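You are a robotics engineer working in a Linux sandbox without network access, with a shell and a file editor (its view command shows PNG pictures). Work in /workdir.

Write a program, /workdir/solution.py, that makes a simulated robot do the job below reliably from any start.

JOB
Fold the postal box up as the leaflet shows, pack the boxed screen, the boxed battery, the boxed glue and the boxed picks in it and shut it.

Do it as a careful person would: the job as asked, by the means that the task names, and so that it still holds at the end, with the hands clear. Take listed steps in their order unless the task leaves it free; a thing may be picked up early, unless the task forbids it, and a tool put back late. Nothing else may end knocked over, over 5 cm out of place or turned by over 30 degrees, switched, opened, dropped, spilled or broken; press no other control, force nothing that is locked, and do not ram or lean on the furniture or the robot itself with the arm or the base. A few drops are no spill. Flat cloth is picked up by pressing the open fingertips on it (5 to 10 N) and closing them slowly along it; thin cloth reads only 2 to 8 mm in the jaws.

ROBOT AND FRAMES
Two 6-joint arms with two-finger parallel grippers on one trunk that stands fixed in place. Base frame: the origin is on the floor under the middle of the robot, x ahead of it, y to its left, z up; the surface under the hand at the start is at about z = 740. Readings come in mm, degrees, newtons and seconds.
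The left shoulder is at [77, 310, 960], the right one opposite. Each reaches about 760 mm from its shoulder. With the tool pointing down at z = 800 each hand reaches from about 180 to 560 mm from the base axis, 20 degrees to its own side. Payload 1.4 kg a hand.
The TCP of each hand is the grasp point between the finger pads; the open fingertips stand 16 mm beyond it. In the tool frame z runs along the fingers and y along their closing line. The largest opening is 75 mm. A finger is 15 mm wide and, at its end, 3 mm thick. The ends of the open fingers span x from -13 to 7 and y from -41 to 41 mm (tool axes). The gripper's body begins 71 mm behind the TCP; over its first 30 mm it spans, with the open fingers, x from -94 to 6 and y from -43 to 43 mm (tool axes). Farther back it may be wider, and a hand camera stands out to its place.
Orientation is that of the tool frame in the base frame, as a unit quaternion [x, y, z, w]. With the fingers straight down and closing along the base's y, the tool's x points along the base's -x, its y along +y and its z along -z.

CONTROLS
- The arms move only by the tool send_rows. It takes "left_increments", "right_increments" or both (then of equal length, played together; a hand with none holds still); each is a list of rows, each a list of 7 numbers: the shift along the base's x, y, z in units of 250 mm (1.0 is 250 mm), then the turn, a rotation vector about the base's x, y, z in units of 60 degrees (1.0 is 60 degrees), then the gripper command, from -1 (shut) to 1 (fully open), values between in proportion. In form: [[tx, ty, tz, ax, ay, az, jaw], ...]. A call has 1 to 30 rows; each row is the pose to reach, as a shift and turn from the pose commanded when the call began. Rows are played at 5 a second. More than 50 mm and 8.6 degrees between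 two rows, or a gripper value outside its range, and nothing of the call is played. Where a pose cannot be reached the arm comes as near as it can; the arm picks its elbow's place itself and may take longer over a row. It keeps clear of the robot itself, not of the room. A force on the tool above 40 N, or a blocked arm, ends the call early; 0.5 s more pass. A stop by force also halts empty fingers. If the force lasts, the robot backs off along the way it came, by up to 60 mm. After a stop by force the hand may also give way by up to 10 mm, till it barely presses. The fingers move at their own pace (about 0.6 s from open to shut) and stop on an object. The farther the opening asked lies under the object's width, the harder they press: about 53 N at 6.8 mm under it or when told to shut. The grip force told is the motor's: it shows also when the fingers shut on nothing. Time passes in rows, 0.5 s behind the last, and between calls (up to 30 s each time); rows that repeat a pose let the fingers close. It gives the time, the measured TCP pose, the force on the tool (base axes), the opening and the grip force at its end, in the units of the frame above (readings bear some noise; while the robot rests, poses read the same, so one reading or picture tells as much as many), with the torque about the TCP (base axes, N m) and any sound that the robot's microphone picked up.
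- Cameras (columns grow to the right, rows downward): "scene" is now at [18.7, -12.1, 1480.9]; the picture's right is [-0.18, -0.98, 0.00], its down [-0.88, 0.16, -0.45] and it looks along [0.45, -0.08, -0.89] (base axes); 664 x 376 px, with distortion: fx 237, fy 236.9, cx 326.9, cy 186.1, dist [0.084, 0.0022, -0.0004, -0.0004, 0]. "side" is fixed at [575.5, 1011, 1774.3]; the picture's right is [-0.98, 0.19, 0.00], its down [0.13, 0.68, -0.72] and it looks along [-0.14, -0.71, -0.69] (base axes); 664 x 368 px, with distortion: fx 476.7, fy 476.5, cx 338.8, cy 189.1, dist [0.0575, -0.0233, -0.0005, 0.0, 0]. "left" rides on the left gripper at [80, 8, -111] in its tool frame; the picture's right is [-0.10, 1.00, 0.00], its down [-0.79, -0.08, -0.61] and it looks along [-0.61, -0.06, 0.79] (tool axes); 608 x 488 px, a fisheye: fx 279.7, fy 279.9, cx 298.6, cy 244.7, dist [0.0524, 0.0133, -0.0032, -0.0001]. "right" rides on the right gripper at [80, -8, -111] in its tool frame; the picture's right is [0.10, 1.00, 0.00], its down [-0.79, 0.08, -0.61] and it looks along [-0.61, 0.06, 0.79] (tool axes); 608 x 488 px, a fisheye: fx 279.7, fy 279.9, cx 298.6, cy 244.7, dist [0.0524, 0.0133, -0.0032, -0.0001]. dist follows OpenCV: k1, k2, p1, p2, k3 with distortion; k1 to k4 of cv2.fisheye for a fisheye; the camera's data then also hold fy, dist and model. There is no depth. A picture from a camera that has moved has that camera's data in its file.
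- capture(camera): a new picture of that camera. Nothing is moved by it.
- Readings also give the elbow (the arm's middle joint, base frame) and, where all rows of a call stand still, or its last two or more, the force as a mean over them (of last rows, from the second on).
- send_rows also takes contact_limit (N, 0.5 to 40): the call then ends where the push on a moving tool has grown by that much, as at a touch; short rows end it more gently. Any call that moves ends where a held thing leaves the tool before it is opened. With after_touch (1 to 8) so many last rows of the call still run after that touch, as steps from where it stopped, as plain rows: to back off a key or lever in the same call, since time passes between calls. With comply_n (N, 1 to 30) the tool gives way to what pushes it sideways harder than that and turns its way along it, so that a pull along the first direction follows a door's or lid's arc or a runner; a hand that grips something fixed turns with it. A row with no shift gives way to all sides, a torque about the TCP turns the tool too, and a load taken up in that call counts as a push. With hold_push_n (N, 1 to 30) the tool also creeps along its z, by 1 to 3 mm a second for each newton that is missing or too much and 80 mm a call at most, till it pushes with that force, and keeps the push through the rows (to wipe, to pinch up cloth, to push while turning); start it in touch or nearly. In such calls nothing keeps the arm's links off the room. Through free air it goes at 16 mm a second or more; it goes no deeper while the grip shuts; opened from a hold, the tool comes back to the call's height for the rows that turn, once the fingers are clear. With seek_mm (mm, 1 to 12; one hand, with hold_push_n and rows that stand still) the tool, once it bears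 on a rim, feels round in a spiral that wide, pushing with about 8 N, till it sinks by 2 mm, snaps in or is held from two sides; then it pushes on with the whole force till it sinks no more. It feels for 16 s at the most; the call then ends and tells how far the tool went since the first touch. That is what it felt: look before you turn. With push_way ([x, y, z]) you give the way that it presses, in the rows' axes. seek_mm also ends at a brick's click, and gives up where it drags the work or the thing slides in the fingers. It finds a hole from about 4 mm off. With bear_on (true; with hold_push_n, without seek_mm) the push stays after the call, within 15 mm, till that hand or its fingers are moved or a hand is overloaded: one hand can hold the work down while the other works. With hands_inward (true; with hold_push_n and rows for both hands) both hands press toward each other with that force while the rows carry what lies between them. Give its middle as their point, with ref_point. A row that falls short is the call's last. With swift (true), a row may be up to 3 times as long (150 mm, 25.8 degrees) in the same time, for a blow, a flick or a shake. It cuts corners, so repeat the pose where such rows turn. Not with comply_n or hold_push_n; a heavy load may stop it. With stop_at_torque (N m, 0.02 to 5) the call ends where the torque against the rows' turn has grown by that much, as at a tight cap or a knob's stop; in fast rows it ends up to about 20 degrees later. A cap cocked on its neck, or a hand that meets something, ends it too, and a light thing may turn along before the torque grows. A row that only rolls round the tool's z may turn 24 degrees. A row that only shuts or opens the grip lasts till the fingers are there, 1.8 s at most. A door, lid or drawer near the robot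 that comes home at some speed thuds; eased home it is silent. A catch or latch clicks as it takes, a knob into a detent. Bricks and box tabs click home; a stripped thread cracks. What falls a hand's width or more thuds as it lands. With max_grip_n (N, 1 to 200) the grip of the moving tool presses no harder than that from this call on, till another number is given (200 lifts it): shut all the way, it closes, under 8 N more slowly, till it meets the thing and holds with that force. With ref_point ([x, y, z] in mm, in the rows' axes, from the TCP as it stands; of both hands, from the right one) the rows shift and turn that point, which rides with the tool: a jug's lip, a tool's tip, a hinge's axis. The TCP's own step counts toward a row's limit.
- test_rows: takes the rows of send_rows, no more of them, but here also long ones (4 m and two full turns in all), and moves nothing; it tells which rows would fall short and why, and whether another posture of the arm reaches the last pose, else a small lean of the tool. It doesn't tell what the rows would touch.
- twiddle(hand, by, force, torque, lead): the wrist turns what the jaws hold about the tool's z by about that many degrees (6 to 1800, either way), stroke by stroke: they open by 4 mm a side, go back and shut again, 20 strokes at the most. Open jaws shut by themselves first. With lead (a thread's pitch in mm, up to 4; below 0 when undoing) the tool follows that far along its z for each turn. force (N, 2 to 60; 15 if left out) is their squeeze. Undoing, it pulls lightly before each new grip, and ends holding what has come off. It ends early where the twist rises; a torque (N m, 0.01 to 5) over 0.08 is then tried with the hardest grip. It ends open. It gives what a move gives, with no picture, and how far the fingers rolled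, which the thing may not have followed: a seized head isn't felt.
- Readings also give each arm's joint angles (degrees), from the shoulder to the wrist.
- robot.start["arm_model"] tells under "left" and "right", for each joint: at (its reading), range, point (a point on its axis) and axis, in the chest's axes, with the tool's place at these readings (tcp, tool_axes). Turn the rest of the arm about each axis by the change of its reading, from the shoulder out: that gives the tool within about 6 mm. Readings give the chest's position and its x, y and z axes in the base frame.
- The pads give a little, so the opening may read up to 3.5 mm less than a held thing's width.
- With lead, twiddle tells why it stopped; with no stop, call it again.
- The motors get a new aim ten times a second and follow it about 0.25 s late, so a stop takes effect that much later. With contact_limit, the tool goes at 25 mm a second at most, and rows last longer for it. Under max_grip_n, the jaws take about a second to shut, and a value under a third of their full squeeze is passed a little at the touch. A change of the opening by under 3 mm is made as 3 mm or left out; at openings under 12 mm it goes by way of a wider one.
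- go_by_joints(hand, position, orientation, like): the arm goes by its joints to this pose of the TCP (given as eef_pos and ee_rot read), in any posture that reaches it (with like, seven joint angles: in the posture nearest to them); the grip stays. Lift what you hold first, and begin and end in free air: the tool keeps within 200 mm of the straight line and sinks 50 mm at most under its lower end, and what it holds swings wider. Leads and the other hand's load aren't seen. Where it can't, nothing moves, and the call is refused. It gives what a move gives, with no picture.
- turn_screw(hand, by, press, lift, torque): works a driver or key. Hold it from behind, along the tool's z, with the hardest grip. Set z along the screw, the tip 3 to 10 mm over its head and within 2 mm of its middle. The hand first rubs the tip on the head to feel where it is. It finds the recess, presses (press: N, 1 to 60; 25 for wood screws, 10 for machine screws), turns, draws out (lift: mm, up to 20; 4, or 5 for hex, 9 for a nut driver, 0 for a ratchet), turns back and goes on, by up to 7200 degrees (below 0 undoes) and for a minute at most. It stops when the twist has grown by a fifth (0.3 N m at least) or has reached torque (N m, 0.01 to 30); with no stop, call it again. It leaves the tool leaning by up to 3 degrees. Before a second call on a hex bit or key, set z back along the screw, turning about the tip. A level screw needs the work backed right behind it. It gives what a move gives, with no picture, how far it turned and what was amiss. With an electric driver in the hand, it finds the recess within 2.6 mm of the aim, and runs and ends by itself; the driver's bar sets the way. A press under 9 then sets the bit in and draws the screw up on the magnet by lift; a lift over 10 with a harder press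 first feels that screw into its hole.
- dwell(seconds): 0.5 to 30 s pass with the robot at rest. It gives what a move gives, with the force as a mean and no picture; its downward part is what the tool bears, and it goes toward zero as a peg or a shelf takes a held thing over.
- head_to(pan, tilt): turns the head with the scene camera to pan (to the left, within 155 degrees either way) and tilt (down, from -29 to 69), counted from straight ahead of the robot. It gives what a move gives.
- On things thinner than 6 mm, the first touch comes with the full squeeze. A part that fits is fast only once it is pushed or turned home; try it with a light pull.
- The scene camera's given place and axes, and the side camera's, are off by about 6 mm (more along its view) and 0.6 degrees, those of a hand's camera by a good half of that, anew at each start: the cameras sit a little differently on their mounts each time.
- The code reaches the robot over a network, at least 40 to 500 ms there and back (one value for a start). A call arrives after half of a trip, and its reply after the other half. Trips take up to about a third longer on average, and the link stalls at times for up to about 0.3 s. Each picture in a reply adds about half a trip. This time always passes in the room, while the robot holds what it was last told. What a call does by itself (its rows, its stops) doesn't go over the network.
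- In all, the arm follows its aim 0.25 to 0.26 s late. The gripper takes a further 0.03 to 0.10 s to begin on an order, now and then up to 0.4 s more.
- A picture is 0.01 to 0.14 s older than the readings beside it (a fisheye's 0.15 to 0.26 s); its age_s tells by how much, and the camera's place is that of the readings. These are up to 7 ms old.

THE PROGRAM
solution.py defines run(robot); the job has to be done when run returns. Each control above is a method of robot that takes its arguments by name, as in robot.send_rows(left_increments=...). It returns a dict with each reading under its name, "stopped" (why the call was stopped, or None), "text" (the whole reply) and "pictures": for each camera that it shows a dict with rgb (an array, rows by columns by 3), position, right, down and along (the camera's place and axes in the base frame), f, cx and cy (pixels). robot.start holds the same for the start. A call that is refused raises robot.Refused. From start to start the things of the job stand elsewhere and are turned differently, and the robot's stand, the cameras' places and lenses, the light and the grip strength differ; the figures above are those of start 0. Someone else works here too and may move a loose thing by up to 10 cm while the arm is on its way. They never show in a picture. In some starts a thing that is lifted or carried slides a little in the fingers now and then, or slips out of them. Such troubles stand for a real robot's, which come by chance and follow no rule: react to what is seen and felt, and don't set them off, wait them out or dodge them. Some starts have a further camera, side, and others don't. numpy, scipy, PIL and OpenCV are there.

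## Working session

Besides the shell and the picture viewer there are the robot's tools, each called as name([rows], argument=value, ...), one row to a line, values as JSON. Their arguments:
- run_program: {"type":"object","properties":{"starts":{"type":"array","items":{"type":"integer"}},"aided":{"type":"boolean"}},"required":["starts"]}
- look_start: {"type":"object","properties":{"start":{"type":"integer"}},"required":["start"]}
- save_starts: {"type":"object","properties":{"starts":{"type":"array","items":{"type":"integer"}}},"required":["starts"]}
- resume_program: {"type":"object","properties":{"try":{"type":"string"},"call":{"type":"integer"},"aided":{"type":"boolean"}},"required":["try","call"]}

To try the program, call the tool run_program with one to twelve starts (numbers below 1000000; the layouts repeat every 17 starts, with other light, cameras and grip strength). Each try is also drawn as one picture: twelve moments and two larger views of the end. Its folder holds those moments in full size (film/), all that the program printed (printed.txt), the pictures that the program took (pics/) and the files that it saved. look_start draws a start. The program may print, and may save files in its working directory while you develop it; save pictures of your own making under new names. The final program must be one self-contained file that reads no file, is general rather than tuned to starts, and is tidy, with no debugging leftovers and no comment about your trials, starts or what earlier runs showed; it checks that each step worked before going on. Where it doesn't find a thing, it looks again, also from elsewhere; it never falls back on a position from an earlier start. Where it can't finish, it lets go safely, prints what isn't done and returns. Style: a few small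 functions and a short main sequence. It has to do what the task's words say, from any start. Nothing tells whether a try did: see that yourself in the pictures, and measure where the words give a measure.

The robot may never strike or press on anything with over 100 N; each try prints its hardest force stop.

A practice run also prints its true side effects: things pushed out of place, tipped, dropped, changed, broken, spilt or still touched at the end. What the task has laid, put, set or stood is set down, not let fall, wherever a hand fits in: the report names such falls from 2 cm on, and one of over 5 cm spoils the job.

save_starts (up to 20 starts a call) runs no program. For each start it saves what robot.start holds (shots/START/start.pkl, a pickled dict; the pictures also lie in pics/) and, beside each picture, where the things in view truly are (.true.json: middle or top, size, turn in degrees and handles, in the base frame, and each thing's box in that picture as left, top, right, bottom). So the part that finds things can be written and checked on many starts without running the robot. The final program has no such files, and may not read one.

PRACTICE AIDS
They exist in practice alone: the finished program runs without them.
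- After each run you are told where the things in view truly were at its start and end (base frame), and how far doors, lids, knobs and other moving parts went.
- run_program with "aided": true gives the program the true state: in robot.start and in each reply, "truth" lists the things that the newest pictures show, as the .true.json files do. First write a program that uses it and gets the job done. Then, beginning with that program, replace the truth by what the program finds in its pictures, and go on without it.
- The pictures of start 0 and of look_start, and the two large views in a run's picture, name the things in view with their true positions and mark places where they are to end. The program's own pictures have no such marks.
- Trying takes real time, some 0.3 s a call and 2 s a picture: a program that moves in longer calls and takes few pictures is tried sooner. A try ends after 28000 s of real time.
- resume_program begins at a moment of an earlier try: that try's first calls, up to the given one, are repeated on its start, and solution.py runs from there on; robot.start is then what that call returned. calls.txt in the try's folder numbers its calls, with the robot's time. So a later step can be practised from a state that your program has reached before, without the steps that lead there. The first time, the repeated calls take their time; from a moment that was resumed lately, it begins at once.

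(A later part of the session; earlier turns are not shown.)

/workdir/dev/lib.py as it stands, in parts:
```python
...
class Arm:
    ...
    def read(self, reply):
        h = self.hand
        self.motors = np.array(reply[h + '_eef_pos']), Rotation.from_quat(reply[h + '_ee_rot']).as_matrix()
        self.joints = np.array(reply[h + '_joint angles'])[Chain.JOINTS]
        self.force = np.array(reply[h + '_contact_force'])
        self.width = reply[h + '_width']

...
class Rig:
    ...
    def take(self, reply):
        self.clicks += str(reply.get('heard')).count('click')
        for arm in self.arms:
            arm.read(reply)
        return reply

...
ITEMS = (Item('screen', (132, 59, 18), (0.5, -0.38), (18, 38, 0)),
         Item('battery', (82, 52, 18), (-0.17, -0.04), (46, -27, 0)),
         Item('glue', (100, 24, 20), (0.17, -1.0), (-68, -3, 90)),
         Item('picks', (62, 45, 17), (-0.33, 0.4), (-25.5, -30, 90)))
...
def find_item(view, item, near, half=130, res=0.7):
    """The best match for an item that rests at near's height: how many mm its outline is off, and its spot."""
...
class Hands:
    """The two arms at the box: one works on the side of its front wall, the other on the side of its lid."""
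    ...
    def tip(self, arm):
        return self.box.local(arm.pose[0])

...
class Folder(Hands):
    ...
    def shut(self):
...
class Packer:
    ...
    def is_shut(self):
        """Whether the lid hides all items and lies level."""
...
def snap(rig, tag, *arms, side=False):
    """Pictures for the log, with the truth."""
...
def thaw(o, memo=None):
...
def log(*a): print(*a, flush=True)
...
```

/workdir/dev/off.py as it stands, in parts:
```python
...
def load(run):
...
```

View /tmp/a.png

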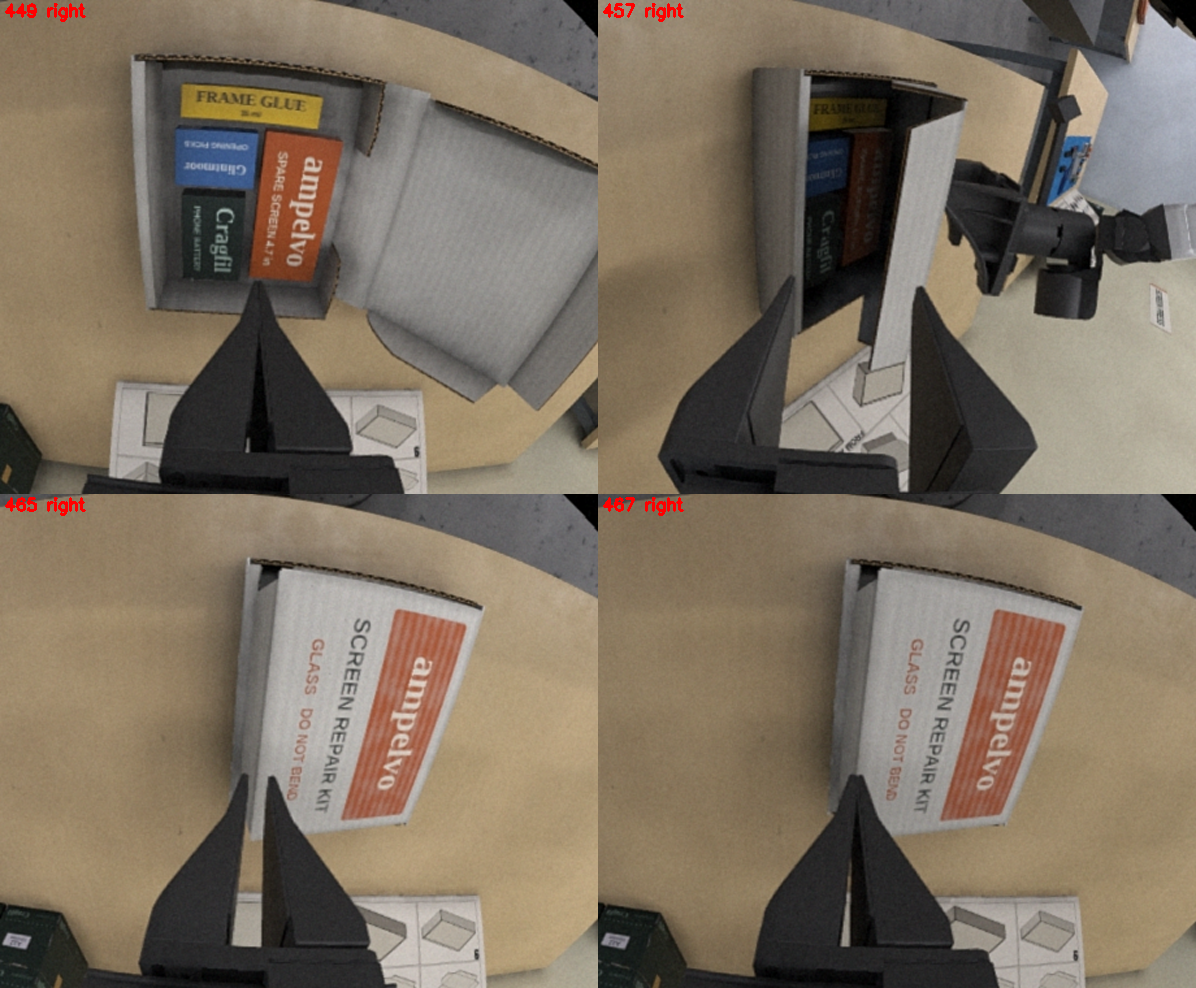

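```bash
cd /workdir/dev && cat p_box.py p_see.py
```

```text
# ---------------------------------------------------------------- the box

def panels():
    """Each flat panel's parent, its outward way, its crease's distance from the floor's middle and its outline."""
    whole = lambda half: [(-u, v) for u, v in half[::-1]] + half
    found = {'floor': (None, None, 0, whole([(101.3, -81.3), (101.3, 81.3)])),
             'front': ('floor', -Y, 81.3, whole([(101, -81.3), (101, -129)])),
             'top': ('front', -Y, 129, whole([(99.2, -129), (99, -136)])),
             'inner': ('top', -Y, 136, whole([(99, -136), (96, -182.5)])),
             'back': ('floor', Y, 81.3, whole([(101, 81.3), (101, 130)])),
             'lid': ('back', Y, 130, whole([(97, 130), (97, 283)])),
             'flap': ('lid', Y, 283, whole([(93.6, 283), (81.3, 324)]))}
    side = [(101.3, -79), (150, -79), (150, 78), (101.3, 78)]
    front_ear = [(103, -79), (103, -138), (138, -138), (147.7, -119), (148.2, -79)]
    back_ear = [(103, 78), (103, 134), (138.4, 134), (148.2, 115.5), (148.2, 78)]
    wing = [(97, 135.5), (110, 140), (120.7, 150.2), (130, 164.5), (138.1, 182), (138.1, 262), (97, 277.5)]
    for s, name in ((-1, 'near '), (1, 'far ')):
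        found[name + 'side'] = 'floor', s * X, 101.3, np.multiply(side, (s, 1))
        found[name + 'front ear'] = name + 'side', -Y, 79, np.multiply(front_ear, (s, 1))
        found[name + 'back ear'] = name + 'side', Y, 78, np.multiply(back_ear, (s, 1))
        found[name + 'wing'] = 'lid', s * X, 97, np.multiply(wing, (s, 1))
    return found


def borders(shape):
    """Starts, ends and outward normals of a convex outline's sides."""
    a = np.c_[shape, np.full(len(shape), CARD / 2)]
    b = np.roll(a, -1, 0)
    n = np.cross(b - a, Z) / np.linalg.norm(b - a, axis=1)[:, None]
    return a, b, n * np.sign(((a - a.mean(0)) * n).sum(1))[:, None]


def rim(name, step=5.0):
    """Points along a flat panel's outline, their outward normals, and whether they lie on a cut edge."""
    points, normals = [], []
    for a, b, n in zip(*BORDERS[name]):
        length = np.linalg.norm(b - a)
        for d in np.arange(3, length - 2.9, step):
            points.append(a + (b - a) * d / length)
            normals.append(n)
    points, normals = np.array(points), np.array(normals)
    joined = [other for other in PANELS if PANELS[other][0] == name or other == PANELS[name][0]]
    return points, normals, ~np.any([covers(other, points + normals) for other in joined], 0)


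def covers(name, points):
    a, _, n = BORDERS[name]
    return (points @ n.T <= (a * n).sum(1)).all(1)


PANELS = panels()
BORDERS = {name: borders(PANELS[name][3]) for name in PANELS}
RIMS = {name: rim(name) for name in PANELS}


class Box:
    """Where the box lies and how it is folded. Its frame has u away from the robot, v toward the lid and z up."""

    def __init__(self, spot):
        self.side = 1 if abs(spot[2]) > 90 else -1
        self.origin = vec(spot[0], spot[1], TABLE)
        self.axes = rot(Z * (spot[2] + 90 * (1 + self.side))) * [1, -self.side, 1]
        self.angles, self.locked = dict.fromkeys(PANELS, 0.0), ()

    def at(self, p):
        return self.origin + np.asarray(p, float) @ self.axes.T

    def pose(self, p, R):
        """A hand's pose in the box's frame as one in the base frame."""
        return self.at(p), self.axes @ R * [1, -self.side, 1]

    def local(self, p):
        return (p - self.origin) @ self.axes

    @property
    def turn(self):
        return angle(self.axes[1, 0], self.axes[0, 0])

    @property
    def spot(self):
        return vec(*self.origin[:2], self.turn + 90 * (1 + self.side))

    @property
    def lid_slope(self):
        return self.angles['back'] + self.angles['lid']

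    def folding(self, name):
        """Turn and shift that take a panel from the flat blank to its place in the box's frame."""
        parent, out, distance, _ = PANELS[name]
        if not parent:
            return np.eye(3), np.zeros(3)
        R, t = self.folding(parent)
        Q, crease = rot(np.cross(out, Z) * self.angles[name]), out * distance + Z * CARD / 2
        return R @ Q, t + R @ (crease - Q @ crease)

    def on(self, name, p):
        R, t = self.folding(name)
        return np.asarray(p, float) @ R.T + t

    def changed(self, shift=(0, 0, 0), turn=(0, 0, 0), angles=()):
        other = copy.copy(self)
        other.origin, other.axes = self.origin + shift, rot(turn) @ self.axes
        other.angles = {**self.angles, **dict(angles)}
        return other

    def nearest_card(self, eye, points):
        """How far short of each point the line of sight meets card; very negative if it never does."""
        depth = np.full(len(points), -1e6)
        for name in PANELS:
            R, t = self.folding(name)
            e, p = (eye - t) @ R, (points - t) @ R
            s = (CARD / 2 - e[2]) / (p[:, 2] - e[2] + 1e-9)
            hit = covers(name, e + s[:, None] * (p - e)) & (s > 0)
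            depth[hit] = np.maximum(depth, (1 - s) * np.linalg.norm(p - e, axis=1))[hit]
        return depth

    def edges(self, eye, names=PANELS):
        """Where a bright face is seen to end: per panel, the flat points, the ways across and the ways along."""
        eye, found = self.local(eye), {}
        for name in names:
            (R, t), (points, normals, cut) = self.folding(name), RIMS[name]
            rays = (eye - t) @ R - points
            rays /= np.linalg.norm(rays, axis=1)[:, None]
            facing = np.sign(rays[:, 2:]) * Z
            face = points + facing * CARD / 2
            probes = np.vstack([face - 2 * normals, face + 3 * normals, face + 9 * normals]) @ R.T + t
            inside, close, farther = self.nearest_card(eye, probes).reshape(3, -1)
            brown = cut & ((rays * normals).sum(1) > 0.3) & (close < -2)
            on_table = (np.maximum(close, farther) < -1e5) & (np.abs(rays[:, 2]) > 0.2)
            seen = (brown | on_table) & (inside < 1)
            if seen.any():
                across = np.where(brown[:, None], -facing, normals)
                found[name] = np.stack([face, across, np.cross(normals, Z)])[:, seen]
        return found

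    def placed(self, edges):
        """Edges in the base frame."""
        parts = [np.empty((3, 0, 3))]
        for name, flat in edges.items():
            R, t = self.folding(name)
            parts.append(flat @ R.T + [[t], [0 * t], [0 * t]])
        points, across, along = np.concatenate(parts, 1) @ self.axes.T
        return self.origin + points, across, along


# ---------------------------------------------------------------- seeing the box

def card_map(view, x, y):
    """The table from above: 1 where it is bright and bluer than the wood, else 0."""
    top = view.from_above(x, y, TABLE + CARD) + 1
    near = top[(x > 300) & (x < 600)].reshape(-1, 3)
    warmth = near[:, 0] / near[:, 2] * (near[:, 1] > np.median(near[:, 1]) * 0.7)
    wood = np.median(near[warmth > np.percentile(warmth, 60)], 0)
    tint = np.log(top[..., 2] / top[..., 0]) - np.log(wood[2] / wood[0])
    return (np.clip((tint - 0.1) / 0.15, 0, 1) * (top[..., 2] > wood[2])).astype(np.float32)


def search(view, box, turns, res=4.0):
    """How well the box's shape matches the scene at best, and the box shifted and turned to that place."""
    x, y = np.arange(-60, 900, res), np.arange(-640, 640, res)
    card, best = card_map(view, x, y), (-1, box)
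    for turn in turns:
        turned, inside = box.changed(turn=Z * turn), np.zeros((151, 151), np.uint8)
        middle = turned.at(70 * Y)
        for name in PANELS:
            rays = turned.at(turned.on(name, BORDERS[name][0])) - view.place
            shape = view.place + rays * (TABLE + CARD - view.place[2]) / rays[:, 2:] - middle
            cv2.fillConvexPoly(inside, np.round(shape[:, 1::-1] / res + 75).astype(np.int32), 1)
        rim = cv2.dilate(inside, np.ones((9, 9))) - inside
        score = cv2.matchTemplate(card, (inside / inside.sum() - rim / rim.sum()).astype(np.float32), cv2.TM_CCORR)
        i, j = np.unravel_index(score.argmax(), score.shape)
        if score[i, j] > best[0]:
            best = score[i, j], turned.changed(vec(x[i + 75], y[j + 75], TABLE) - middle)
    return best


def register(view, box, loose=(), reaches=(12, 7, 4, 3)):
    """Fit the box's pose and its loose creases to a picture; return the box and the share of its edges that fit."""
    spread = np.r_[8, 8, 1.2, 0.3, 0.3, 3, [12] * len(loose)]
    moved = lambda x: box.changed(x[:3], x[3:6], {name: box.angles[name] + a for name, a in zip(loose, x[6:])})
    x = np.zeros(len(spread))
    for reach in reaches:
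        edges = moved(x).edges(view.place)
        ok, uv, n = find_edges(view, *moved(x).placed(edges), reach)
        if ok.sum() < 20:
            return box, 0.0
        miss = lambda x: ((view.project(moved(x).placed(edges)[0][ok]) - uv) * n).sum(1)
        soft = lambda d, scale: np.sign(d) * scale * np.sqrt(np.log1p((d / scale) ** 2))
        x = least_squares(lambda x: np.r_[soft(miss(x), reach / 4) * 0.3, x / spread], x, x_scale=spread, max_nfev=6).x
    in_sight = np.isfinite(edge_profiles(view, *moved(x).placed(edges), 1)[2]).all(1)
    return moved(x), (np.abs(miss(x)) < 1.5).sum() / max(in_sight.sum(), 40)


def shapes(ranges):
    """Every combination of angles; ranges gives them for each crease, or for a tuple of creases that bend alike."""
    groups = [(names,) if isinstance(names, str) else names for names in ranges]
    return [{name: a for names, a in zip(groups, angles) for name in names}
            for angles in itertools.product(*ranges.values())]


def best_shape(view, box, choices):
    """Of some choices of angles, the one whose edges show best; those near the box's own are preferred."""
    carried = set(choices[0])
    for name in PANELS:
        if PANELS[name][0] in carried:
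            carried.add(name)

    def score(angles):
        bent = box.changed(angles=angles)
        edges = bent.edges(view.place, sorted(carried))
        drop = edge_profiles(view, *bent.placed(edges), 1)[2] if edges else np.empty((0, 1))
        drop = drop[np.isfinite(drop).all(1)].max(1)
        surprise = max(abs(a - box.angles[name]) for name, a in angles.items())
        return np.clip(drop / 0.1, 0, 1).sum() / (len(drop) + 8) - min(0.003 * surprise, 0.1) - 0.1 * (surprise > 95)

    return max(choices, key=score)


def perceive(view, box, choices):
    """The box as a picture shows it, with the best of each list of choices, and the share of its edges that fit."""
    seeds = [register(view, box.changed(box.axes[:, 0] * u), (), (5, 3)) for u in (-6, -3, 0, 3, 6)]
    box = max([register(view, box), *seeds], key=lambda fit: fit[1])[0]
    for some in choices:
        box = box.changed(angles=best_shape(view, box, some))
    return register(view, box, [name for name in PANELS if box.angles[name] and name not in box.locked], (5, 3, 3))


def ajar(view, box):
    """The box with its lid held ajar, from the wall top's line and the flap's two; None if they are faint."""
    blue = view.rgb[..., 2].astype(np.float32)

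    def sharpness(name, v, outward, box):
        strips = np.stack(np.broadcast_arrays(np.arange(-70, 11, 4), v + outward * vec(-2, -1, 1, 2)[:, None], 0), -1)
        return np.median(vec(1, 1, -1, -1) @ view.sample(blue, box.at(box.on(name, strips))))

    lines = ('top', -137.5, -1), ('flap', 282, -1), ('flap', 324, 1)
    ridge, crease, edge = (functools.partial(sharpness, *line) for line in lines)
    box = max((box.changed(box.axes[:, 1] * v) for v in np.arange(-40, 10, 0.5)), key=ridge)
    box = max((box.changed(angles=dict(back=90, lid=a)) for a in np.arange(26, 68, 0.25)), key=crease)
    box = max((box.changed(angles=dict(flap=a)) for a in range(90)), key=edge)
    return box if edge(box) > 0.8 * np.percentile(blue, 90) else None
```

```bash
cd /workdir/dev && mkdir -p old/c16 && cp p_*.py old/c16/ && cat build.py && cat > e45.py <<'EOF'
NOTES = False
_together, _go = Hands.together, Hands.go
WATCH = [False]
def shot(job):
    if WATCH[0]:
        seen = snap(job.rig, f'F {job.tip(job.front)} {job.box.axes.T @ job.front.force} B {job.tip(job.back)} {job.box.axes.T @ job.back.force} w {job.back.width}', job.front, job.back, None)
def together(self, *a, **k):
    _together(self, *a, **k); WATCH[0] = True; shot(self)
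def go(self, *a, **k):
    _go(self, *a, **k); shot(self)
Hands.together, Hands.go = together, go
def main(robot, state):
    first, job, packer = state; rig = job.rig; rig.robot = robot
    packer.is_shut(); job.tries = 0
    job.shut()
    packer.is_shut()
EOF
python3 build.py e45.py 086_start91 16
```

```text
#!/usr/bin/env python3
"""build.py exp.py [run_dir checkpoint_name] -> ../solution.py"""
import sys, base64, pickle, os
os.chdir('/workdir/dev')
parts = [p for p in open('PARTS').read().split()]
src = ''.join(open(p).read() for p in parts) + open('d_dev.py').read() + '\n' + open(sys.argv[1]).read()
ck = ''
if len(sys.argv) > 2:
    raw = open(f'/workdir/runs/{sys.argv[2]}/ck_{sys.argv[3]}.pkl', 'rb').read()
    ck = base64.b64encode(raw).decode(); print('resume try', sys.argv[2], 'call', pickle.loads(raw)[0])
src += f'\nCHECKPOINT = {ck!r}\n'
compile(src, 'solution.py', 'exec')
open('/workdir/solution.py', 'w').write(src)
open('/workdir/dev/lib.py', 'w').write(''.join(open(p).read() for p in parts) + open('d_dev.py').read())
resume try 086_start91 call 445
```

resume_program(try="086_start91", call=445, aided=true)

```text
start 91: the program ran to its end; ended at 1286 s after 35 calls; force stops 0; side effects: none; picture: runs/087_start91/film.png
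truly, at the start (base frame, mm): postal box middle [397.0, -106.0, 741.0], turned 23.0 degrees; boxed screen middle [341.0, 384.0, 749.0], turned -171.0 degrees; postal box inside top [396.0, -105.0, 743.0], turned 23.0 degrees; boxed battery middle [573.0, 420.0, 749.0], turned 26.0 degrees; boxed glue middle [325.0, -366.0, 750.0], turned 112.0 degrees; boxed picks middle [583.0, -312.0, 748.0], turned -54.0 degrees; postal box left front ear middle [324.0, -255.0, 741.0], turned to -0.0 degrees (shut 90.0, open 0.0); postal box left side middle [281.0, -156.0, 741.0], turned to 0.0 degrees (shut 90.0, open 0.0); postal box front wall middle [439.0, -203.0, 741.0], turned to -0.0 degrees (shut 90.0, open 0.0); postal box wall top middle [450.0, -228.0, 741.0], turned to -0.0 degrees (shut 90.0, open 0.0); postal box inner wall middle [460.0, -253.0, 741.0], turned to -0.0 degrees (shut 90.0, open 0.0); postal box left back ear middle [240.0, -60.0, 741.0], turned to 0.0 degrees (shut 90.0, open 0.0); postal box back wall middle [355.0, -9.0, 741.0], turned to -0.0 degrees (shut 90.0, open 0.0); postal box right front ear middle [555.0, -155.0, 741.0], turned to -0.0 degrees (shut 90.0, open 0.0); postal box right side middle [512.0, -56.0, 741.0], turned to 0.0 degrees (shut 90.0, open 0.0); postal box right back ear middle [470.0, 40.0, 741.0], turned to 0.0 degrees (shut 90.0, open 0.0)
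truly, at the end (base frame, mm): postal box middle [393.0, -35.0, 741.0], turned 0.0 degrees; boxed screen middle [407.0, 3.0, 752.0], turned 89.0 degrees; postal box inside top [393.0, -33.0, 743.0], turned 0.0 degrees; boxed battery middle [438.0, -63.0, 752.0], turned 90.0 degrees; boxed glue middle [323.0, -39.0, 753.0], turned 180.0 degrees; boxed picks middle [366.0, -63.0, 751.0], turned 0.0 degrees; postal box wall top middle [393.0, -113.0, 789.0], turned to 94.0 degrees (shut 90.0, open 0.0); postal box front wall middle [393.0, -116.0, 766.0], turned to 89.4 degrees (shut 90.0, open 0.0); postal box inner wall middle [393.0, -109.0, 765.0], turned to 85.2 degrees (shut 90.0, open 0.0); postal box lid flap middle [393.0, -105.0, 763.0], turned to 84.6 degrees (shut 90.0, open 0.0); postal box lid middle [393.0, -27.0, 786.0], turned to 94.9 degrees (shut 90.0, open 0.0); postal box left front ear middle [320.0, -113.0, 766.0], turned to 89.6 degrees (shut 90.0, open 0.0); postal box right front ear middle [465.0, -113.0, 765.0], turned to 89.6 degrees (shut 90.0, open 0.0); postal box left lid wing middle [295.0, -30.0, 768.0], turned to 87.8 degrees (shut 90.0, open 0.0); postal box left side middle [291.0, -34.0, 766.0], turned to 90.0 degrees (shut 90.0, open 0.0); postal box right lid wing middle [490.0, -30.0, 768.0], turned to 87.9 degrees (shut 90.0, open 0.0)
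truly, parts that move: postal box left front ear turns from 90 (shut) to 0 (open) degrees: -0 at the start, -78.9 to 162.4 on the way, 89.6 at the end; postal box left side turns from 90 (shut) to 0 (open) degrees: 0 at the start, 0 to 161.9 on the way, 90 at the end; postal box front wall turns from 90 (shut) to 0 (open) degrees: -0 at the start, -0.1 to 90.5 on the way, 89.4 at the end; postal box wall top turns from 90 (shut) to 0 (open) degrees: -0 at the start, -0 to 97.6 on the way, 94 at the end; postal box inner wall turns from 90 (shut) to 0 (open) degrees: -0 at the start, -0.1 to 110.3 on the way, 85.2 at the end; postal box left back ear turns from 90 (shut) to 0 (open) degrees: 0 at the start, -78.9 to 162.4 on the way, 89.4 at the end; postal box back wall turns from 90 (shut) to 0 (open) degrees: -0 at the start, -0.3 to 90.5 on the way, 87.5 at the end; postal box right front ear turns from 90 (shut) to 0 (open) degrees: -0 at the start, -78.9 to 161.8 on the way, 89.6 at the end
```

```bash
cd /workdir/dev && W=260 ./lg 087_start91; python3 vw.py 087_start91 4 0.8 100,0,560,380 r460-478 l460-478
```

```text
087_start91
hidden? [np.float64(0.5), np.float64(0.9), np.float64(0.8), np.float64(0.4)]
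[449] look r [385.6 -27.2] 0.9 q0.82 | 392,-30,741 0 t0 | back 36 lid 5/4
  . [453] wall up: tip [-21.9  83.5  41.5] F [0.2 6.3 0.9] w 0.0
  . [455] lid over: tip [-22.5  60.3  57.8] F [-0.8 -0.1  2.8] w 74.6
[457] ajar [385.6 -26.2 740. ] 56.75 43 392,-30,741 0 t0 {'lid': 56.0, 'flap': 45.7, 'near wing': 88.1, 'far wing': 88.5}
[462] F [-19.7 -75.1  35. ] [ 1.8 -5.7 -0.8] B [-20.9  42.8  53.6] [-1.1  5.4  3.2] w 74.6: box [393.0, -34.0, 741.0] 0 t0 B=90 EBl=90 EFl=90 EFr=90 F=89 FL=113 I=85 L=75 T=94 Wl=88
  . [462] tucked: tip [-19.7 -75.1  35. ] F [ 1.8 -5.7 -0.8] w 32.9
[466] F [-18.5 -93.   43.6] [-1.3  0.6  0.7] B [-21.2  49.8  43.4] [ 2.  -1.5  3.5] w 74.6: box [393.0, -35.0, 741.0] 0 t0 B=87 EBl=89 EFl=90 EFr=90 F=89 FL=89 I=85 L=90 T=94 Wl=88
[470] F [-18.4 -93.   43.6] [-0.4  1.2  1. ] B [-23.4  54.6  38.9] [ 0.2  2.3 12.4] w 74.6: box [393.0, -35.0, 741.0] 0 t0 B=88 EBl=89 EFl=90 EFr=90 F=89 FL=85 I=85 L=95 T=94 Wl=88
[474] F [ -20.1 -142.2  111.4] [ 0.3  0.4 -0.4] B [-21.7  52.7 110.8] [-0.4  0.2 -0.6] w 74.4: box [393.0, -35.0, 741.0] 0 t0 B=88 EBl=89 EFl=90 F=89 FL=85 I=85 L=95 Sl=90 T=94 Wl=88
hidden? [np.float64(7.6), inf, inf, inf]
[479] look r [388.1 -32.5] 0.2 q0.80 | 393,-35,741 0 t0 | back 84 lid 94/95 flap 85/85
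[480] look r [388.1 -32.6] 0.4 q0.84 | 393,-35,741 0 t0 | 
9 (912, 1472, 3)
```

View /tmp/a.png

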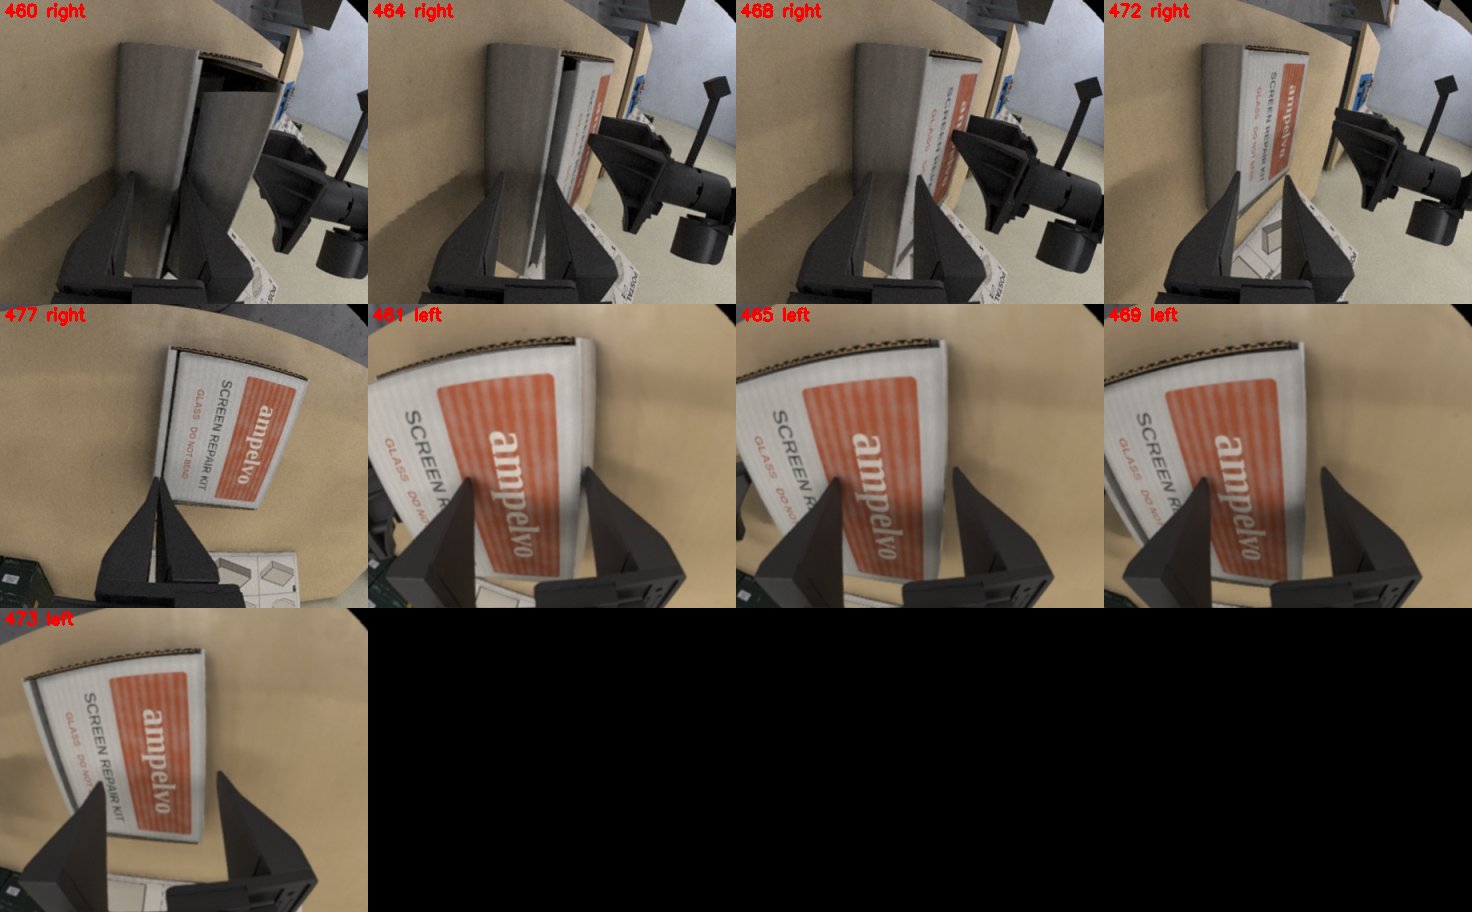

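```bash
cd /workdir/dev && cat > e46.py <<'EOF'
def main(robot, state):
    first, job, packer = state; rig = job.rig; rig.robot = robot; rig.take(robot.start)
    snap(rig, f'F {job.tip(job.front)} {job.box.axes.T @ job.front.force} B {job.tip(job.back)} {job.box.axes.T @ job.back.force} w {job.back.width}', job.front, job.back, None)
    print([(t['name'], t.get('now'), t['centre']) for t in robot.truth if 'lid' in t['name']])
EOF
python3 build.py e46.py 086_start91 16; grep -h 'lid over' ../runs/08[246]*/log.txt | cut -c1-100 | awk '{print $7,$8,$9,$10,$11,$12,$13,$14}' | head -40; grep -h 'ajar' ../runs/08[246]*/log.txt | cut -c1-150 | sed 's/.*740. *\]//'
```

```text
resume try 086_start91 call 445
60.4 57.3] F [ 0.9 -0.4 3. ]
59.8 57.4] F [0.6 0.1 1.9] w 74.8
60.2 57. ] F [-1.1 0.9 3.2] w
62.1 57.7] F [-1.3 0.4 3.3] w 75.1
59.6 57.2] F [-0.9 1.1 3. ] w
60.8 57. ] F [ 0.8 -0.2 3.3]
61.4 55.9] F [-0.4 0.8 3.2] w 75.0
60. 57.4] F [-0.2 1.5 3.5] w 74.7
60.7 57.6] F [-1.2 -0.1 3. ] w
60.4 57.6] F [-1.1 0.4 1.7] w 75.0
59.3 58.4] F [ 0.4 -0.9 3.7] w
59.6 57.2] F [0.8 0.4 2.9] w 75.1
61.9 57.3] F [-1.9 0.7 3.2] w 74.6
60.1 58.6] F [ 0.1 -0. 3.2] w
59.5 57.9] F [0.7 0.2 3.4] w 74.9
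60.6 59.1] F [-0.5 -0.3 3.4] w 74.9
59.8 58.3] F [-0.6 -0.2 3.4] w 75.1
62. 59. ] F [0.3 0.1 2.6] w
60.4 58.1] F [0.2 0.3 2.7] w 75.0
60. 57.9] F [-0.8 -0.3 3. ] w
60.8 58.6] F [-0.2 0.6 2.7] w 74.7
59.1 58.6] F [-1.6 0.3 3.2] w 74.7
60.1 58.8] F [-1.1 -0.7 2.8] w 75.0
60.8 57.1] F [1. 0.1 1.4] w 75.0
60.9 57.5] F [ 0.7 -0.2 2.8] w
60.7 58.5] F [1.2 0.7 2. ] w
60.6 58.3] F [-1.3 -0. 2.4] w 74.9
61.2 57.1] F [0.8 0.3 3. ] w
59.9 59.1] F [ 0. -0.6 2.7] w
59.5 58. ] F [-0.8 1. 2.3] w
60.4 57.7] F [-0.4 1.2 1.9] w 75.1
60.3 55.9] F [-0.9 0.3 2.8] w 74.6
61.6 57.5] F [-0.8 1. 2.6] w 75.0
59.5 59.1] F [0.4 0.9 3. ] w
59.7 58.6] F [-0.5 -1.4 3.7] w 75.0
 56.0 44 391,-28,741 0 t0 {'lid': 55.3, 'flap': 46.2, 'near wing': 88.7, 'far wing': 88.9}
 56.5 49 399,25,741 180 t0 {'lid': 56.0, 'flap': 51.1, 'near wing': 88.9, 'far wing': 87.9}
 58.5 42 390,-21,741 -1 t0 {'lid': 57.8, 'flap': 44.4, 'near wing': 90.6, 'far wing': 90.3}
 56.0 47 386,36,741 180 t0 {'lid': 55.5, 'flap': 48.1, 'near wing': 89.7, 'far wing': 90.0}
 57.25 46 397,-31,741 1 t0 {'lid': 56.3, 'flap': 49.9, 'near wing': 89.4, 'far wing': 88.8}
 56.5 50 386,-41,741 -2 t0 {'lid': 56.0, 'flap': 51.4, 'near wing': 89.8, 'far wing': 91.9}
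 58.0 45 400,32,741 -180 t0 {'lid': 57.4, 'flap': 47.7, 'near wing': 90.6, 'far wing': 90.6}
 56.0 46 392,-28,741 1 t0 {'lid': 55.4, 'flap': 47.5, 'near wing': 88.3, 'far wing': 88.0}
 57.0 45 395,25,741 180 t0 {'lid': 56.4, 'flap': 46.6, 'near wing': 90.4, 'far wing': 90.2}
 57.0 46 398,-22,741 1 t0 {'lid': 56.2, 'flap': 48.5, 'near wing': 89.3, 'far wing': 88.2}
 56.0 52 392,-30,741 0 t0 {'lid': 55.5, 'flap': 52.7, 'near wing': 88.7, 'far wing': 88.2}
 57.0 44 381,-32,741 0 t0 {'lid': 56.3, 'flap': 46.9, 'near wing': 90.1, 'far wing': 91.3}
 56.5 43 386,24,741 179 t0 {'lid': 55.6, 'flap': 46.3, 'near wing': 89.6, 'far wing': 90.0}
 55.25 47 385,28,741 -180 t0 {'lid': 54.4, 'flap': 50.1, 'near wing': 87.9, 'far wing': 87.9}
 57.5 49 391,16,741 -180 t0 {'lid': 56.9, 'flap': 51.2, 'near wing': 89.1, 'far wing': 90.6}
 56.25 46 393,22,741 180 t0 {'lid': 55.7, 'flap': 48.1, 'near wing': 90.7, 'far wing': 90.4}
 57.25 47 382,-27,741 0 t0 {'lid': 56.5, 'flap': 48.8, 'near wing': 89.2, 'far wing': 89.2}
 55.0 44 382,33,741 179 t0 {'lid': 54.3, 'flap': 46.2, 'near wing': 89.1, 'far wing': 89.1}
 56.75 48 392,-34,741 0 t0 {'lid': 55.8, 'flap': 51.7, 'near wing': 89.7, 'far wing': 89.5}
 56.5 49 387,-33,741 1 t0 {'lid': 55.8, 'flap': 50.7, 'near wing': 88.1, 'far wing': 90.5}
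 55.5 48 395,25,741 179 t0 {'lid': 55.1, 'flap': 49.7, 'near wing': 89.3, 'far wing': 87.9}
 55.75 48 384,-24,741 1 t0 {'lid': 54.9, 'flap': 50.6, 'near wing': 88.6, 'far wing': 87.9}
 56.5 46 385,31,741 -180 t0 {'lid': 55.7, 'flap': 49.1, 'near wing': 88.3, 'far wing': 89.7}
 57.75 48 385,-30,741 -1 t0 {'lid': 57.0, 'flap': 51.3, 'near wing': 88.8, 'far wing': 87.9}
 56.75 47 387,33,741 -180 t0 {'lid': 56.2, 'flap': 49.2, 'near wing': 90.0, 'far wing': 89.2}
 56.25 44 389,-39,741 -1 t0 {'lid': 55.1, 'flap': 48.7, 'near wing': 88.9, 'far wing': 88.5}
 56.25 46 388,-32,741 0 t0 {'lid': 55.7, 'flap': 48.1, 'near wing': 88.4, 'far wing': 88.6}
 58.0 49 381,35,741 -178 t0 {'lid': 57.4, 'flap': 51.5, 'near wing': 90.3, 'far wing': 89.2}
 56.75 46 384,-30,741 0 t0 {'lid': 55.9, 'flap': 49.7, 'near wing': 90.1, 'far wing': 88.4}
 56.25 46 391,-32,741 0 t0 {'lid': 55.5, 'flap': 48.6, 'near wing': 88.9, 'far wing': 89.2}
 57.0 41 387,-25,741 0 t0 {'lid': 55.8, 'flap': 45.3, 'near wing': 88.7, 'far wing': 89.1}
 57.5 44 386,-25,741 1 t0 {'lid': 57.0, 'flap': 45.4, 'near wing': 87.8, 'far wing': 89.5}
 55.5 47 389,31,741 180 t0 {'lid': 55.0, 'flap': 48.9, 'near wing': 88.1, 'far wing': 88.0}
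 55.5 43 392,-30,741 0 t0 {'lid': 54.7, 'flap': 45.7, 'near wing': 88.1, 'far wing': 88.5}
 56.0 48 388,-28,741 0 t0 {'lid': 55.3, 'flap': 49.2, 'near wing': 90.6, 'far wing': 89.6}
```

resume_program(try="086_start91", call=459, aided=true)

```text
start 91: the program ran to its end; ended at 1268 s after 3 calls; force stops 0; side effects: kit box front is still touched; kit box back is still touched; kit box lid is still touched; kit box flap is still touched; picture: runs/088_start91/film.png
truly, at the start (base frame, mm): postal box middle [397.0, -106.0, 741.0], turned 23.0 degrees; boxed screen middle [341.0, 384.0, 749.0], turned -171.0 degrees; postal box inside top [396.0, -105.0, 743.0], turned 23.0 degrees; boxed battery middle [573.0, 420.0, 749.0], turned 26.0 degrees; boxed glue middle [325.0, -366.0, 750.0], turned 112.0 degrees; boxed picks middle [583.0, -312.0, 748.0], turned -54.0 degrees; postal box left front ear middle [324.0, -255.0, 741.0], turned to -0.0 degrees (shut 90.0, open 0.0); postal box left side middle [281.0, -156.0, 741.0], turned to 0.0 degrees (shut 90.0, open 0.0); postal box front wall middle [439.0, -203.0, 741.0], turned to -0.0 degrees (shut 90.0, open 0.0); postal box wall top middle [450.0, -228.0, 741.0], turned to -0.0 degrees (shut 90.0, open 0.0); postal box inner wall middle [460.0, -253.0, 741.0], turned to -0.0 degrees (shut 90.0, open 0.0); postal box left back ear middle [240.0, -60.0, 741.0], turned to 0.0 degrees (shut 90.0, open 0.0); postal box back wall middle [355.0, -9.0, 741.0], turned to -0.0 degrees (shut 90.0, open 0.0); postal box right front ear middle [555.0, -155.0, 741.0], turned to -0.0 degrees (shut 90.0, open 0.0); postal box right side middle [512.0, -56.0, 741.0], turned to 0.0 degrees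 (shut 90.0, open 0.0); postal box right back ear middle [470.0, 40.0, 741.0], turned to 0.0 degrees (shut 90.0, open 0.0)
truly, at the end (base frame, mm): postal box middle [392.0, -34.0, 741.0], turned 0.0 degrees; boxed screen middle [407.0, 3.0, 752.0], turned 90.0 degrees; postal box inside top [392.0, -32.0, 743.0], turned 0.0 degrees; boxed battery middle [438.0, -62.0, 752.0], turned 90.0 degrees; boxed glue middle [322.0, -39.0, 753.0], turned 180.0 degrees; boxed picks middle [366.0, -62.0, 751.0], turned 0.0 degrees; postal box wall top middle [393.0, -112.0, 789.0], turned to 94.0 degrees (shut 90.0, open 0.0); postal box front wall middle [393.0, -115.0, 766.0], turned to 89.4 degrees (shut 90.0, open 0.0); postal box inner wall middle [393.0, -108.0, 765.0], turned to 85.1 degrees (shut 90.0, open 0.0); postal box lid flap middle [393.0, -98.0, 809.0], turned to 112.0 degrees (shut 90.0, open 0.0); postal box lid middle [392.0, -27.0, 809.0], turned to 74.8 degrees (shut 90.0, open 0.0); postal box back wall middle [392.0, 48.0, 766.0], turned to 90.5 degrees (shut 90.0, open 0.0); postal box left back ear middle [318.0, 44.0, 765.0], turned to 90.1 degrees (shut 90.0, open 0.0); postal box left lid wing middle [295.0, -35.0, 792.0], turned to 88.1 degrees (shut 90.0, open 0.0); postal box right back ear middle [466.0, 45.0, 765.0], turned to 90.1 degrees (shut 90.0, open 0.0); postal box left side middle [291.0, -34.0, 766.0], turned to 90.0 degrees (shut 90.0, open 0.0)
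truly, parts that move: postal box left front ear turns from 90 (shut) to 0 (open) degrees: -0 at the start, -0 to 90 on the way, 89.6 at the end; postal box left side turns from 90 (shut) to 0 (open) degrees: 0 at the start, 0 to 90 on the way, 90 at the end; postal box front wall turns from 90 (shut) to 0 (open) degrees: -0 at the start, -0 to 90.5 on the way, 89.4 at the end; postal box wall top turns from 90 (shut) to 0 (open) degrees: -0 at the start, -0 to 94.7 on the way, 94 at the end; postal box inner wall turns from 90 (shut) to 0 (open) degrees: -0 at the start, -0 to 85.1 on the way, 85.1 at the end; postal box left back ear turns from 90 (shut) to 0 (open) degrees: 0 at the start, 0 to 90.2 on the way, 90.1 at the end; postal box back wall turns from 90 (shut) to 0 (open) degrees: -0 at the start, -0 to 90.5 on the way, 90.5 at the end; postal box right front ear turns from 90 (shut) to 0 (open) degrees: -0 at the start, -0 to -0 on the way, -0 at the end
```

resume_program(try="086_start91", call=460, aided=true)

```text
start 91: the program ran to its end; ended at 1270 s after 3 calls; force stops 0; side effects: kit box roll is still touched; kit box lid is still touched; kit box flap is still touched; picture: runs/089_start91/film.png
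truly, at the start (base frame, mm): postal box middle [397.0, -106.0, 741.0], turned 23.0 degrees; boxed screen middle [341.0, 384.0, 749.0], turned -171.0 degrees; postal box inside top [396.0, -105.0, 743.0], turned 23.0 degrees; boxed battery middle [573.0, 420.0, 749.0], turned 26.0 degrees; boxed glue middle [325.0, -366.0, 750.0], turned 112.0 degrees; boxed picks middle [583.0, -312.0, 748.0], turned -54.0 degrees; postal box left front ear middle [324.0, -255.0, 741.0], turned to -0.0 degrees (shut 90.0, open 0.0); postal box left side middle [281.0, -156.0, 741.0], turned to 0.0 degrees (shut 90.0, open 0.0); postal box front wall middle [439.0, -203.0, 741.0], turned to -0.0 degrees (shut 90.0, open 0.0); postal box wall top middle [450.0, -228.0, 741.0], turned to -0.0 degrees (shut 90.0, open 0.0); postal box inner wall middle [460.0, -253.0, 741.0], turned to -0.0 degrees (shut 90.0, open 0.0); postal box left back ear middle [240.0, -60.0, 741.0], turned to 0.0 degrees (shut 90.0, open 0.0); postal box back wall middle [355.0, -9.0, 741.0], turned to -0.0 degrees (shut 90.0, open 0.0); postal box right front ear middle [555.0, -155.0, 741.0], turned to -0.0 degrees (shut 90.0, open 0.0); postal box right side middle [512.0, -56.0, 741.0], turned to 0.0 degrees (shut 90.0, open 0.0); postal box right back ear middle [470.0, 40.0, 741.0], turned to 0.0 degrees (shut 90.0, open 0.0)
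truly, at the end (base frame, mm): postal box middle [392.0, -42.0, 741.0], turned 0.0 degrees; boxed screen middle [406.0, -5.0, 752.0], turned 90.0 degrees; boxed glue middle [322.0, -48.0, 753.0], turned -180.0 degrees; postal box wall top middle [392.0, -121.0, 789.0], turned to 94.0 degrees (shut 90.0, open 0.0); postal box front wall middle [392.0, -124.0, 766.0], turned to 89.4 degrees (shut 90.0, open 0.0); postal box inner wall middle [392.0, -117.0, 765.0], turned to 85.1 degrees (shut 90.0, open 0.0); postal box lid flap middle [392.0, -111.0, 813.0], turned to 95.7 degrees (shut 90.0, open 0.0); postal box lid middle [392.0, -34.0, 811.0], turned to 73.7 degrees (shut 90.0, open 0.0); postal box back wall middle [391.0, 39.0, 766.0], turned to 90.2 degrees (shut 90.0, open 0.0); postal box left back ear middle [317.0, 36.0, 765.0], turned to 89.7 degrees (shut 90.0, open 0.0); postal box left lid wing middle [294.0, -43.0, 794.0], turned to 88.1 degrees (shut 90.0, open 0.0); postal box left side middle [290.0, -43.0, 766.0], turned to 90.0 degrees (shut 90.0, open 0.0); postal box right lid wing middle [489.0, -42.0, 794.0], turned to 88.4 degrees (shut 90.0, open 0.0); postal box right side middle [493.0, -42.0, 766.0], turned to 90.5 degrees (shut 90.0, open 0.0); postal box leaflet middle [751.0, 34.0, 873.0], turned -89.0 degrees
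truly, parts that move: postal box left front ear turns from 90 (shut) to 0 (open) degrees: -0 at the start, -0 to -0 on the way, -0 at the end; postal box left side turns from 90 (shut) to 0 (open) degrees: 0 at the start, 0 to 90 on the way, 90 at the end; postal box front wall turns from 90 (shut) to 0 (open) degrees: -0 at the start, -0 to 89.4 on the way, 89.4 at the end; postal box wall top turns from 90 (shut) to 0 (open) degrees: -0 at the start, -0 to 94 on the way, 94 at the end; postal box inner wall turns from 90 (shut) to 0 (open) degrees: -0 at the start, -0 to 85.1 on the way, 85.1 at the end; postal box left back ear turns from 90 (shut) to 0 (open) degrees: 0 at the start, 0 to 90.1 on the way, 89.7 at the end; postal box back wall turns from 90 (shut) to 0 (open) degrees: -0 at the start, -0 to 90.5 on the way, 90.2 at the end; postal box right front ear turns from 90 (shut) to 0 (open) degrees: -0 at the start, -0 to -0 on the way, -0 at the end
```

```bash
cd /workdir/dev && cat > t18.py <<'EOF'
from off import *
import sys, glob, os, re, lib
from multiprocessing import Pool
TINTS = [(-0.17,-0.04), (-0.14,-0.03), (-0.12,-0.02), (-0.10,-0.01)]
def one(run):
    rig, V = load(run); out = []
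    txt = open(f'/workdir/runs/{run}/log.txt').read()
    ns = {int(n): (k, np.array(s.split(), float)) for n, k, s in re.findall(r'\[(\d+)\] (scan|close) battery miss \S+ \[([^\]]*)\]', txt)}
    st = thaw(pickle.load(open(f'/workdir/runs/{run}/ck_99.pkl', 'rb'))[1])
    last = None
    for v in V:
        if v.n not in ns or (len(out) > 10): continue
        v.arm.white = getattr(st[1].rig, v.arm.hand).white
        k, near = ns[v.n]; row = []
        t = [t for t in v.truth if t['name'] == 'boxed battery']
        if not t: continue
        for tint in TINTS:
            lib.ITEMS = (ITEMS[0], ITEMS[1]._replace(tint=tint), *ITEMS[2:])
            miss, spot = find_item(v, lib.ITEMS[1], near, *((300, 1.5) if k == 'scan' else (190,)))
            row.append((miss, *(spot - near)[[0, 1]]) if spot is not None else (99, 0, 0))
        out.append((run, v.n, k, np.array(row)))
    return out
if __name__ == '__main__':
    runs = [os.path.basename(d) for r in sys.argv[1:] for d in sorted(glob.glob(f'/workdir/runs/{r}*'))]
    with Pool(2) as p: R = sum(p.map(one, runs, 1), [])
    for k in ('scan', 'close'):
        A = np.array([r[3] for r in R if r[2] == k and 'start80' not in r[0]]); print(k, len(A))
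        for i, t in enumerate(TINTS): print(t, np.percentile(A[:, i, 0], (50, 90, 97, 100)).round(2).tolist(), 'shift', np.percentile(np.abs(A[:, i, 1:]).max(1), (50, 90, 100)).round(2).tolist())
    for r in R:
        if r[3][:, 0].max() > 2: print(*r[:3], r[3][:, 0])
EOF
time ./py t18.py 079 082 084 086
```

```text
multiprocessing.pool.RemoteTraceback: 
"""
Traceback (most recent call last):
  File "/workdir/dev/t18.py", line 9, in one
    st = thaw(pickle.load(open(f'/workdir/runs/{run}/ck_99.pkl', 'rb'))[1])
  File "/workdir/dev/lib.py", line 1786, in thaw
    if isinstance(o, (list, tuple)): return type(o)(thaw(v, memo) for v in o)
                                            ~~~~~~~^^^^^^^^^^^^^^^^^^^^^^^^^^
  File "/workdir/dev/lib.py", line 1786, in <genexpr>
    if isinstance(o, (list, tuple)): return type(o)(thaw(v, memo) for v in o)
                                                    ~~~~^^^^^^^^^
  File "/workdir/dev/lib.py", line 1783, in thaw
    x = memo[id(o)] = object.__new__(globals()[o['__cls__']])
                                     ~~~~~~~~~^^^^^^^^^^^^^^
KeyError: 'Job'
"""

The above exception was the direct cause of the following exception:

Traceback (most recent call last):
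  File "/workdir/dev/t18.py", line 25, in <module>
    with Pool(2) as p: R = sum(p.map(one, runs, 1), [])
                               ~~~~~^^^^^^^^^^^^^^
KeyError: 'Job'

real	0m26.153s
user	0m47.494s
sys	0m2.792s
```

```bash
cd /workdir/dev && sed -i 's/^import sys, glob, os, re, lib/import sys, glob, os, re, lib; lib.Job = lib.Folder/' t18.py && time ./py t18.py 079 082 084 086 2>&1 | tail -50
```

```text
scan 51
(-0.17, -0.04) [1.83, 2.42, 2.51, 2.7] shift [0.32, 0.69, 1.0]
(-0.14, -0.03) [1.73, 2.38, 2.56, 2.69] shift [0.54, 1.12, 2.31]
(-0.12, -0.02) [1.68, 2.34, 2.47, 2.63] shift [0.67, 1.12, 2.31]
(-0.1, -0.01) [1.69, 2.13, 2.31, 2.47] shift [0.71, 1.18, 2.34]
close 133
(-0.17, -0.04) [0.65, 1.36, 2.35, 4.93] shift [0.13, 0.24, 0.55]
(-0.14, -0.03) [0.66, 1.29, 1.95, 4.93] shift [0.23, 0.58, 2.15]
(-0.12, -0.02) [0.66, 1.22, 1.64, 4.93] shift [0.3, 0.87, 2.1]
(-0.1, -0.01) [0.63, 1.19, 1.7, 4.65] shift [0.35, 1.1, 2.48]
079_start43 42 scan [2.5 2.  2.  2. ]
079_start43 452 close [2.3 1.9 1.6 1.7]
079_start46 67 close [2.6 2.2 1.1 0.6]
079_start46 71 close [2.3 2.2 1.1 0.7]
079_start49 40 scan [2.4 2.4 2.5 2.3]
079_start52 40 scan [2.  2.1 1.7 1.7]
082_start43 42 scan [2.5 2.6 2.4 2.3]
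082_start43 453 close [2.6 1.6 1.6 1.5]
082_start43 457 scan [2.7 2.7 2.6 2.5]
082_start56 40 scan [2.5 2.4 2.4 2.1]
082_start59 40 scan [2.  2.  1.8 1.8]
082_start60 42 scan [2.3 2.  2.  1.7]
082_start62 40 scan [1.9 2.  2.  1.9]
082_start66 40 scan [2.2 1.8 1.8 1.8]
084_start69 40 scan [2.2 2.2 2.1 2.1]
084_start69 392 close [2.1 1.9 0.8 0.7]
084_start73 40 scan [2.4 2.5 2.3 2.3]
084_start77 44 scan [2.2 2.3 2.3 1.8]
084_start77 458 close [2.3 1.6 1.  0.9]
084_start79 40 scan [2.  1.9 1.9 1.9]
086_start107 40 scan [2.4 2.3 2.1 1.9]
086_start113 471 close [1.1 1.7 1.5 2.9]
086_start124 40 scan [2.2 2.3 2.2 2.1]
086_start124 455 close [4.9 4.9 4.9 4.7]
086_start80 69 close [3.1 2.3 2.1 0.6]
086_start80 73 close [2.7 2.3 2.1 0.7]
086_start80 77 close [3.1 2.4 2.  1.2]
086_start80 81 close [3.2 2.4 2.1 1. ]
086_start80 85 close [2.8 2.9 2.2 1.1]
086_start81 421 close [3.6 3.6 3.6 3.3]
086_start81 423 scan [2.  2.  2.1 1.9]
086_start83 40 scan [2.5 2.5 2.5 2.1]
086_start90 40 scan [2.2 2.2 2.  2. ]
086_start96 40 scan [2.1 1.6 1.6 1.6]
real	0m38.422s
user	1m12.587s
sys	0m2.508s
```

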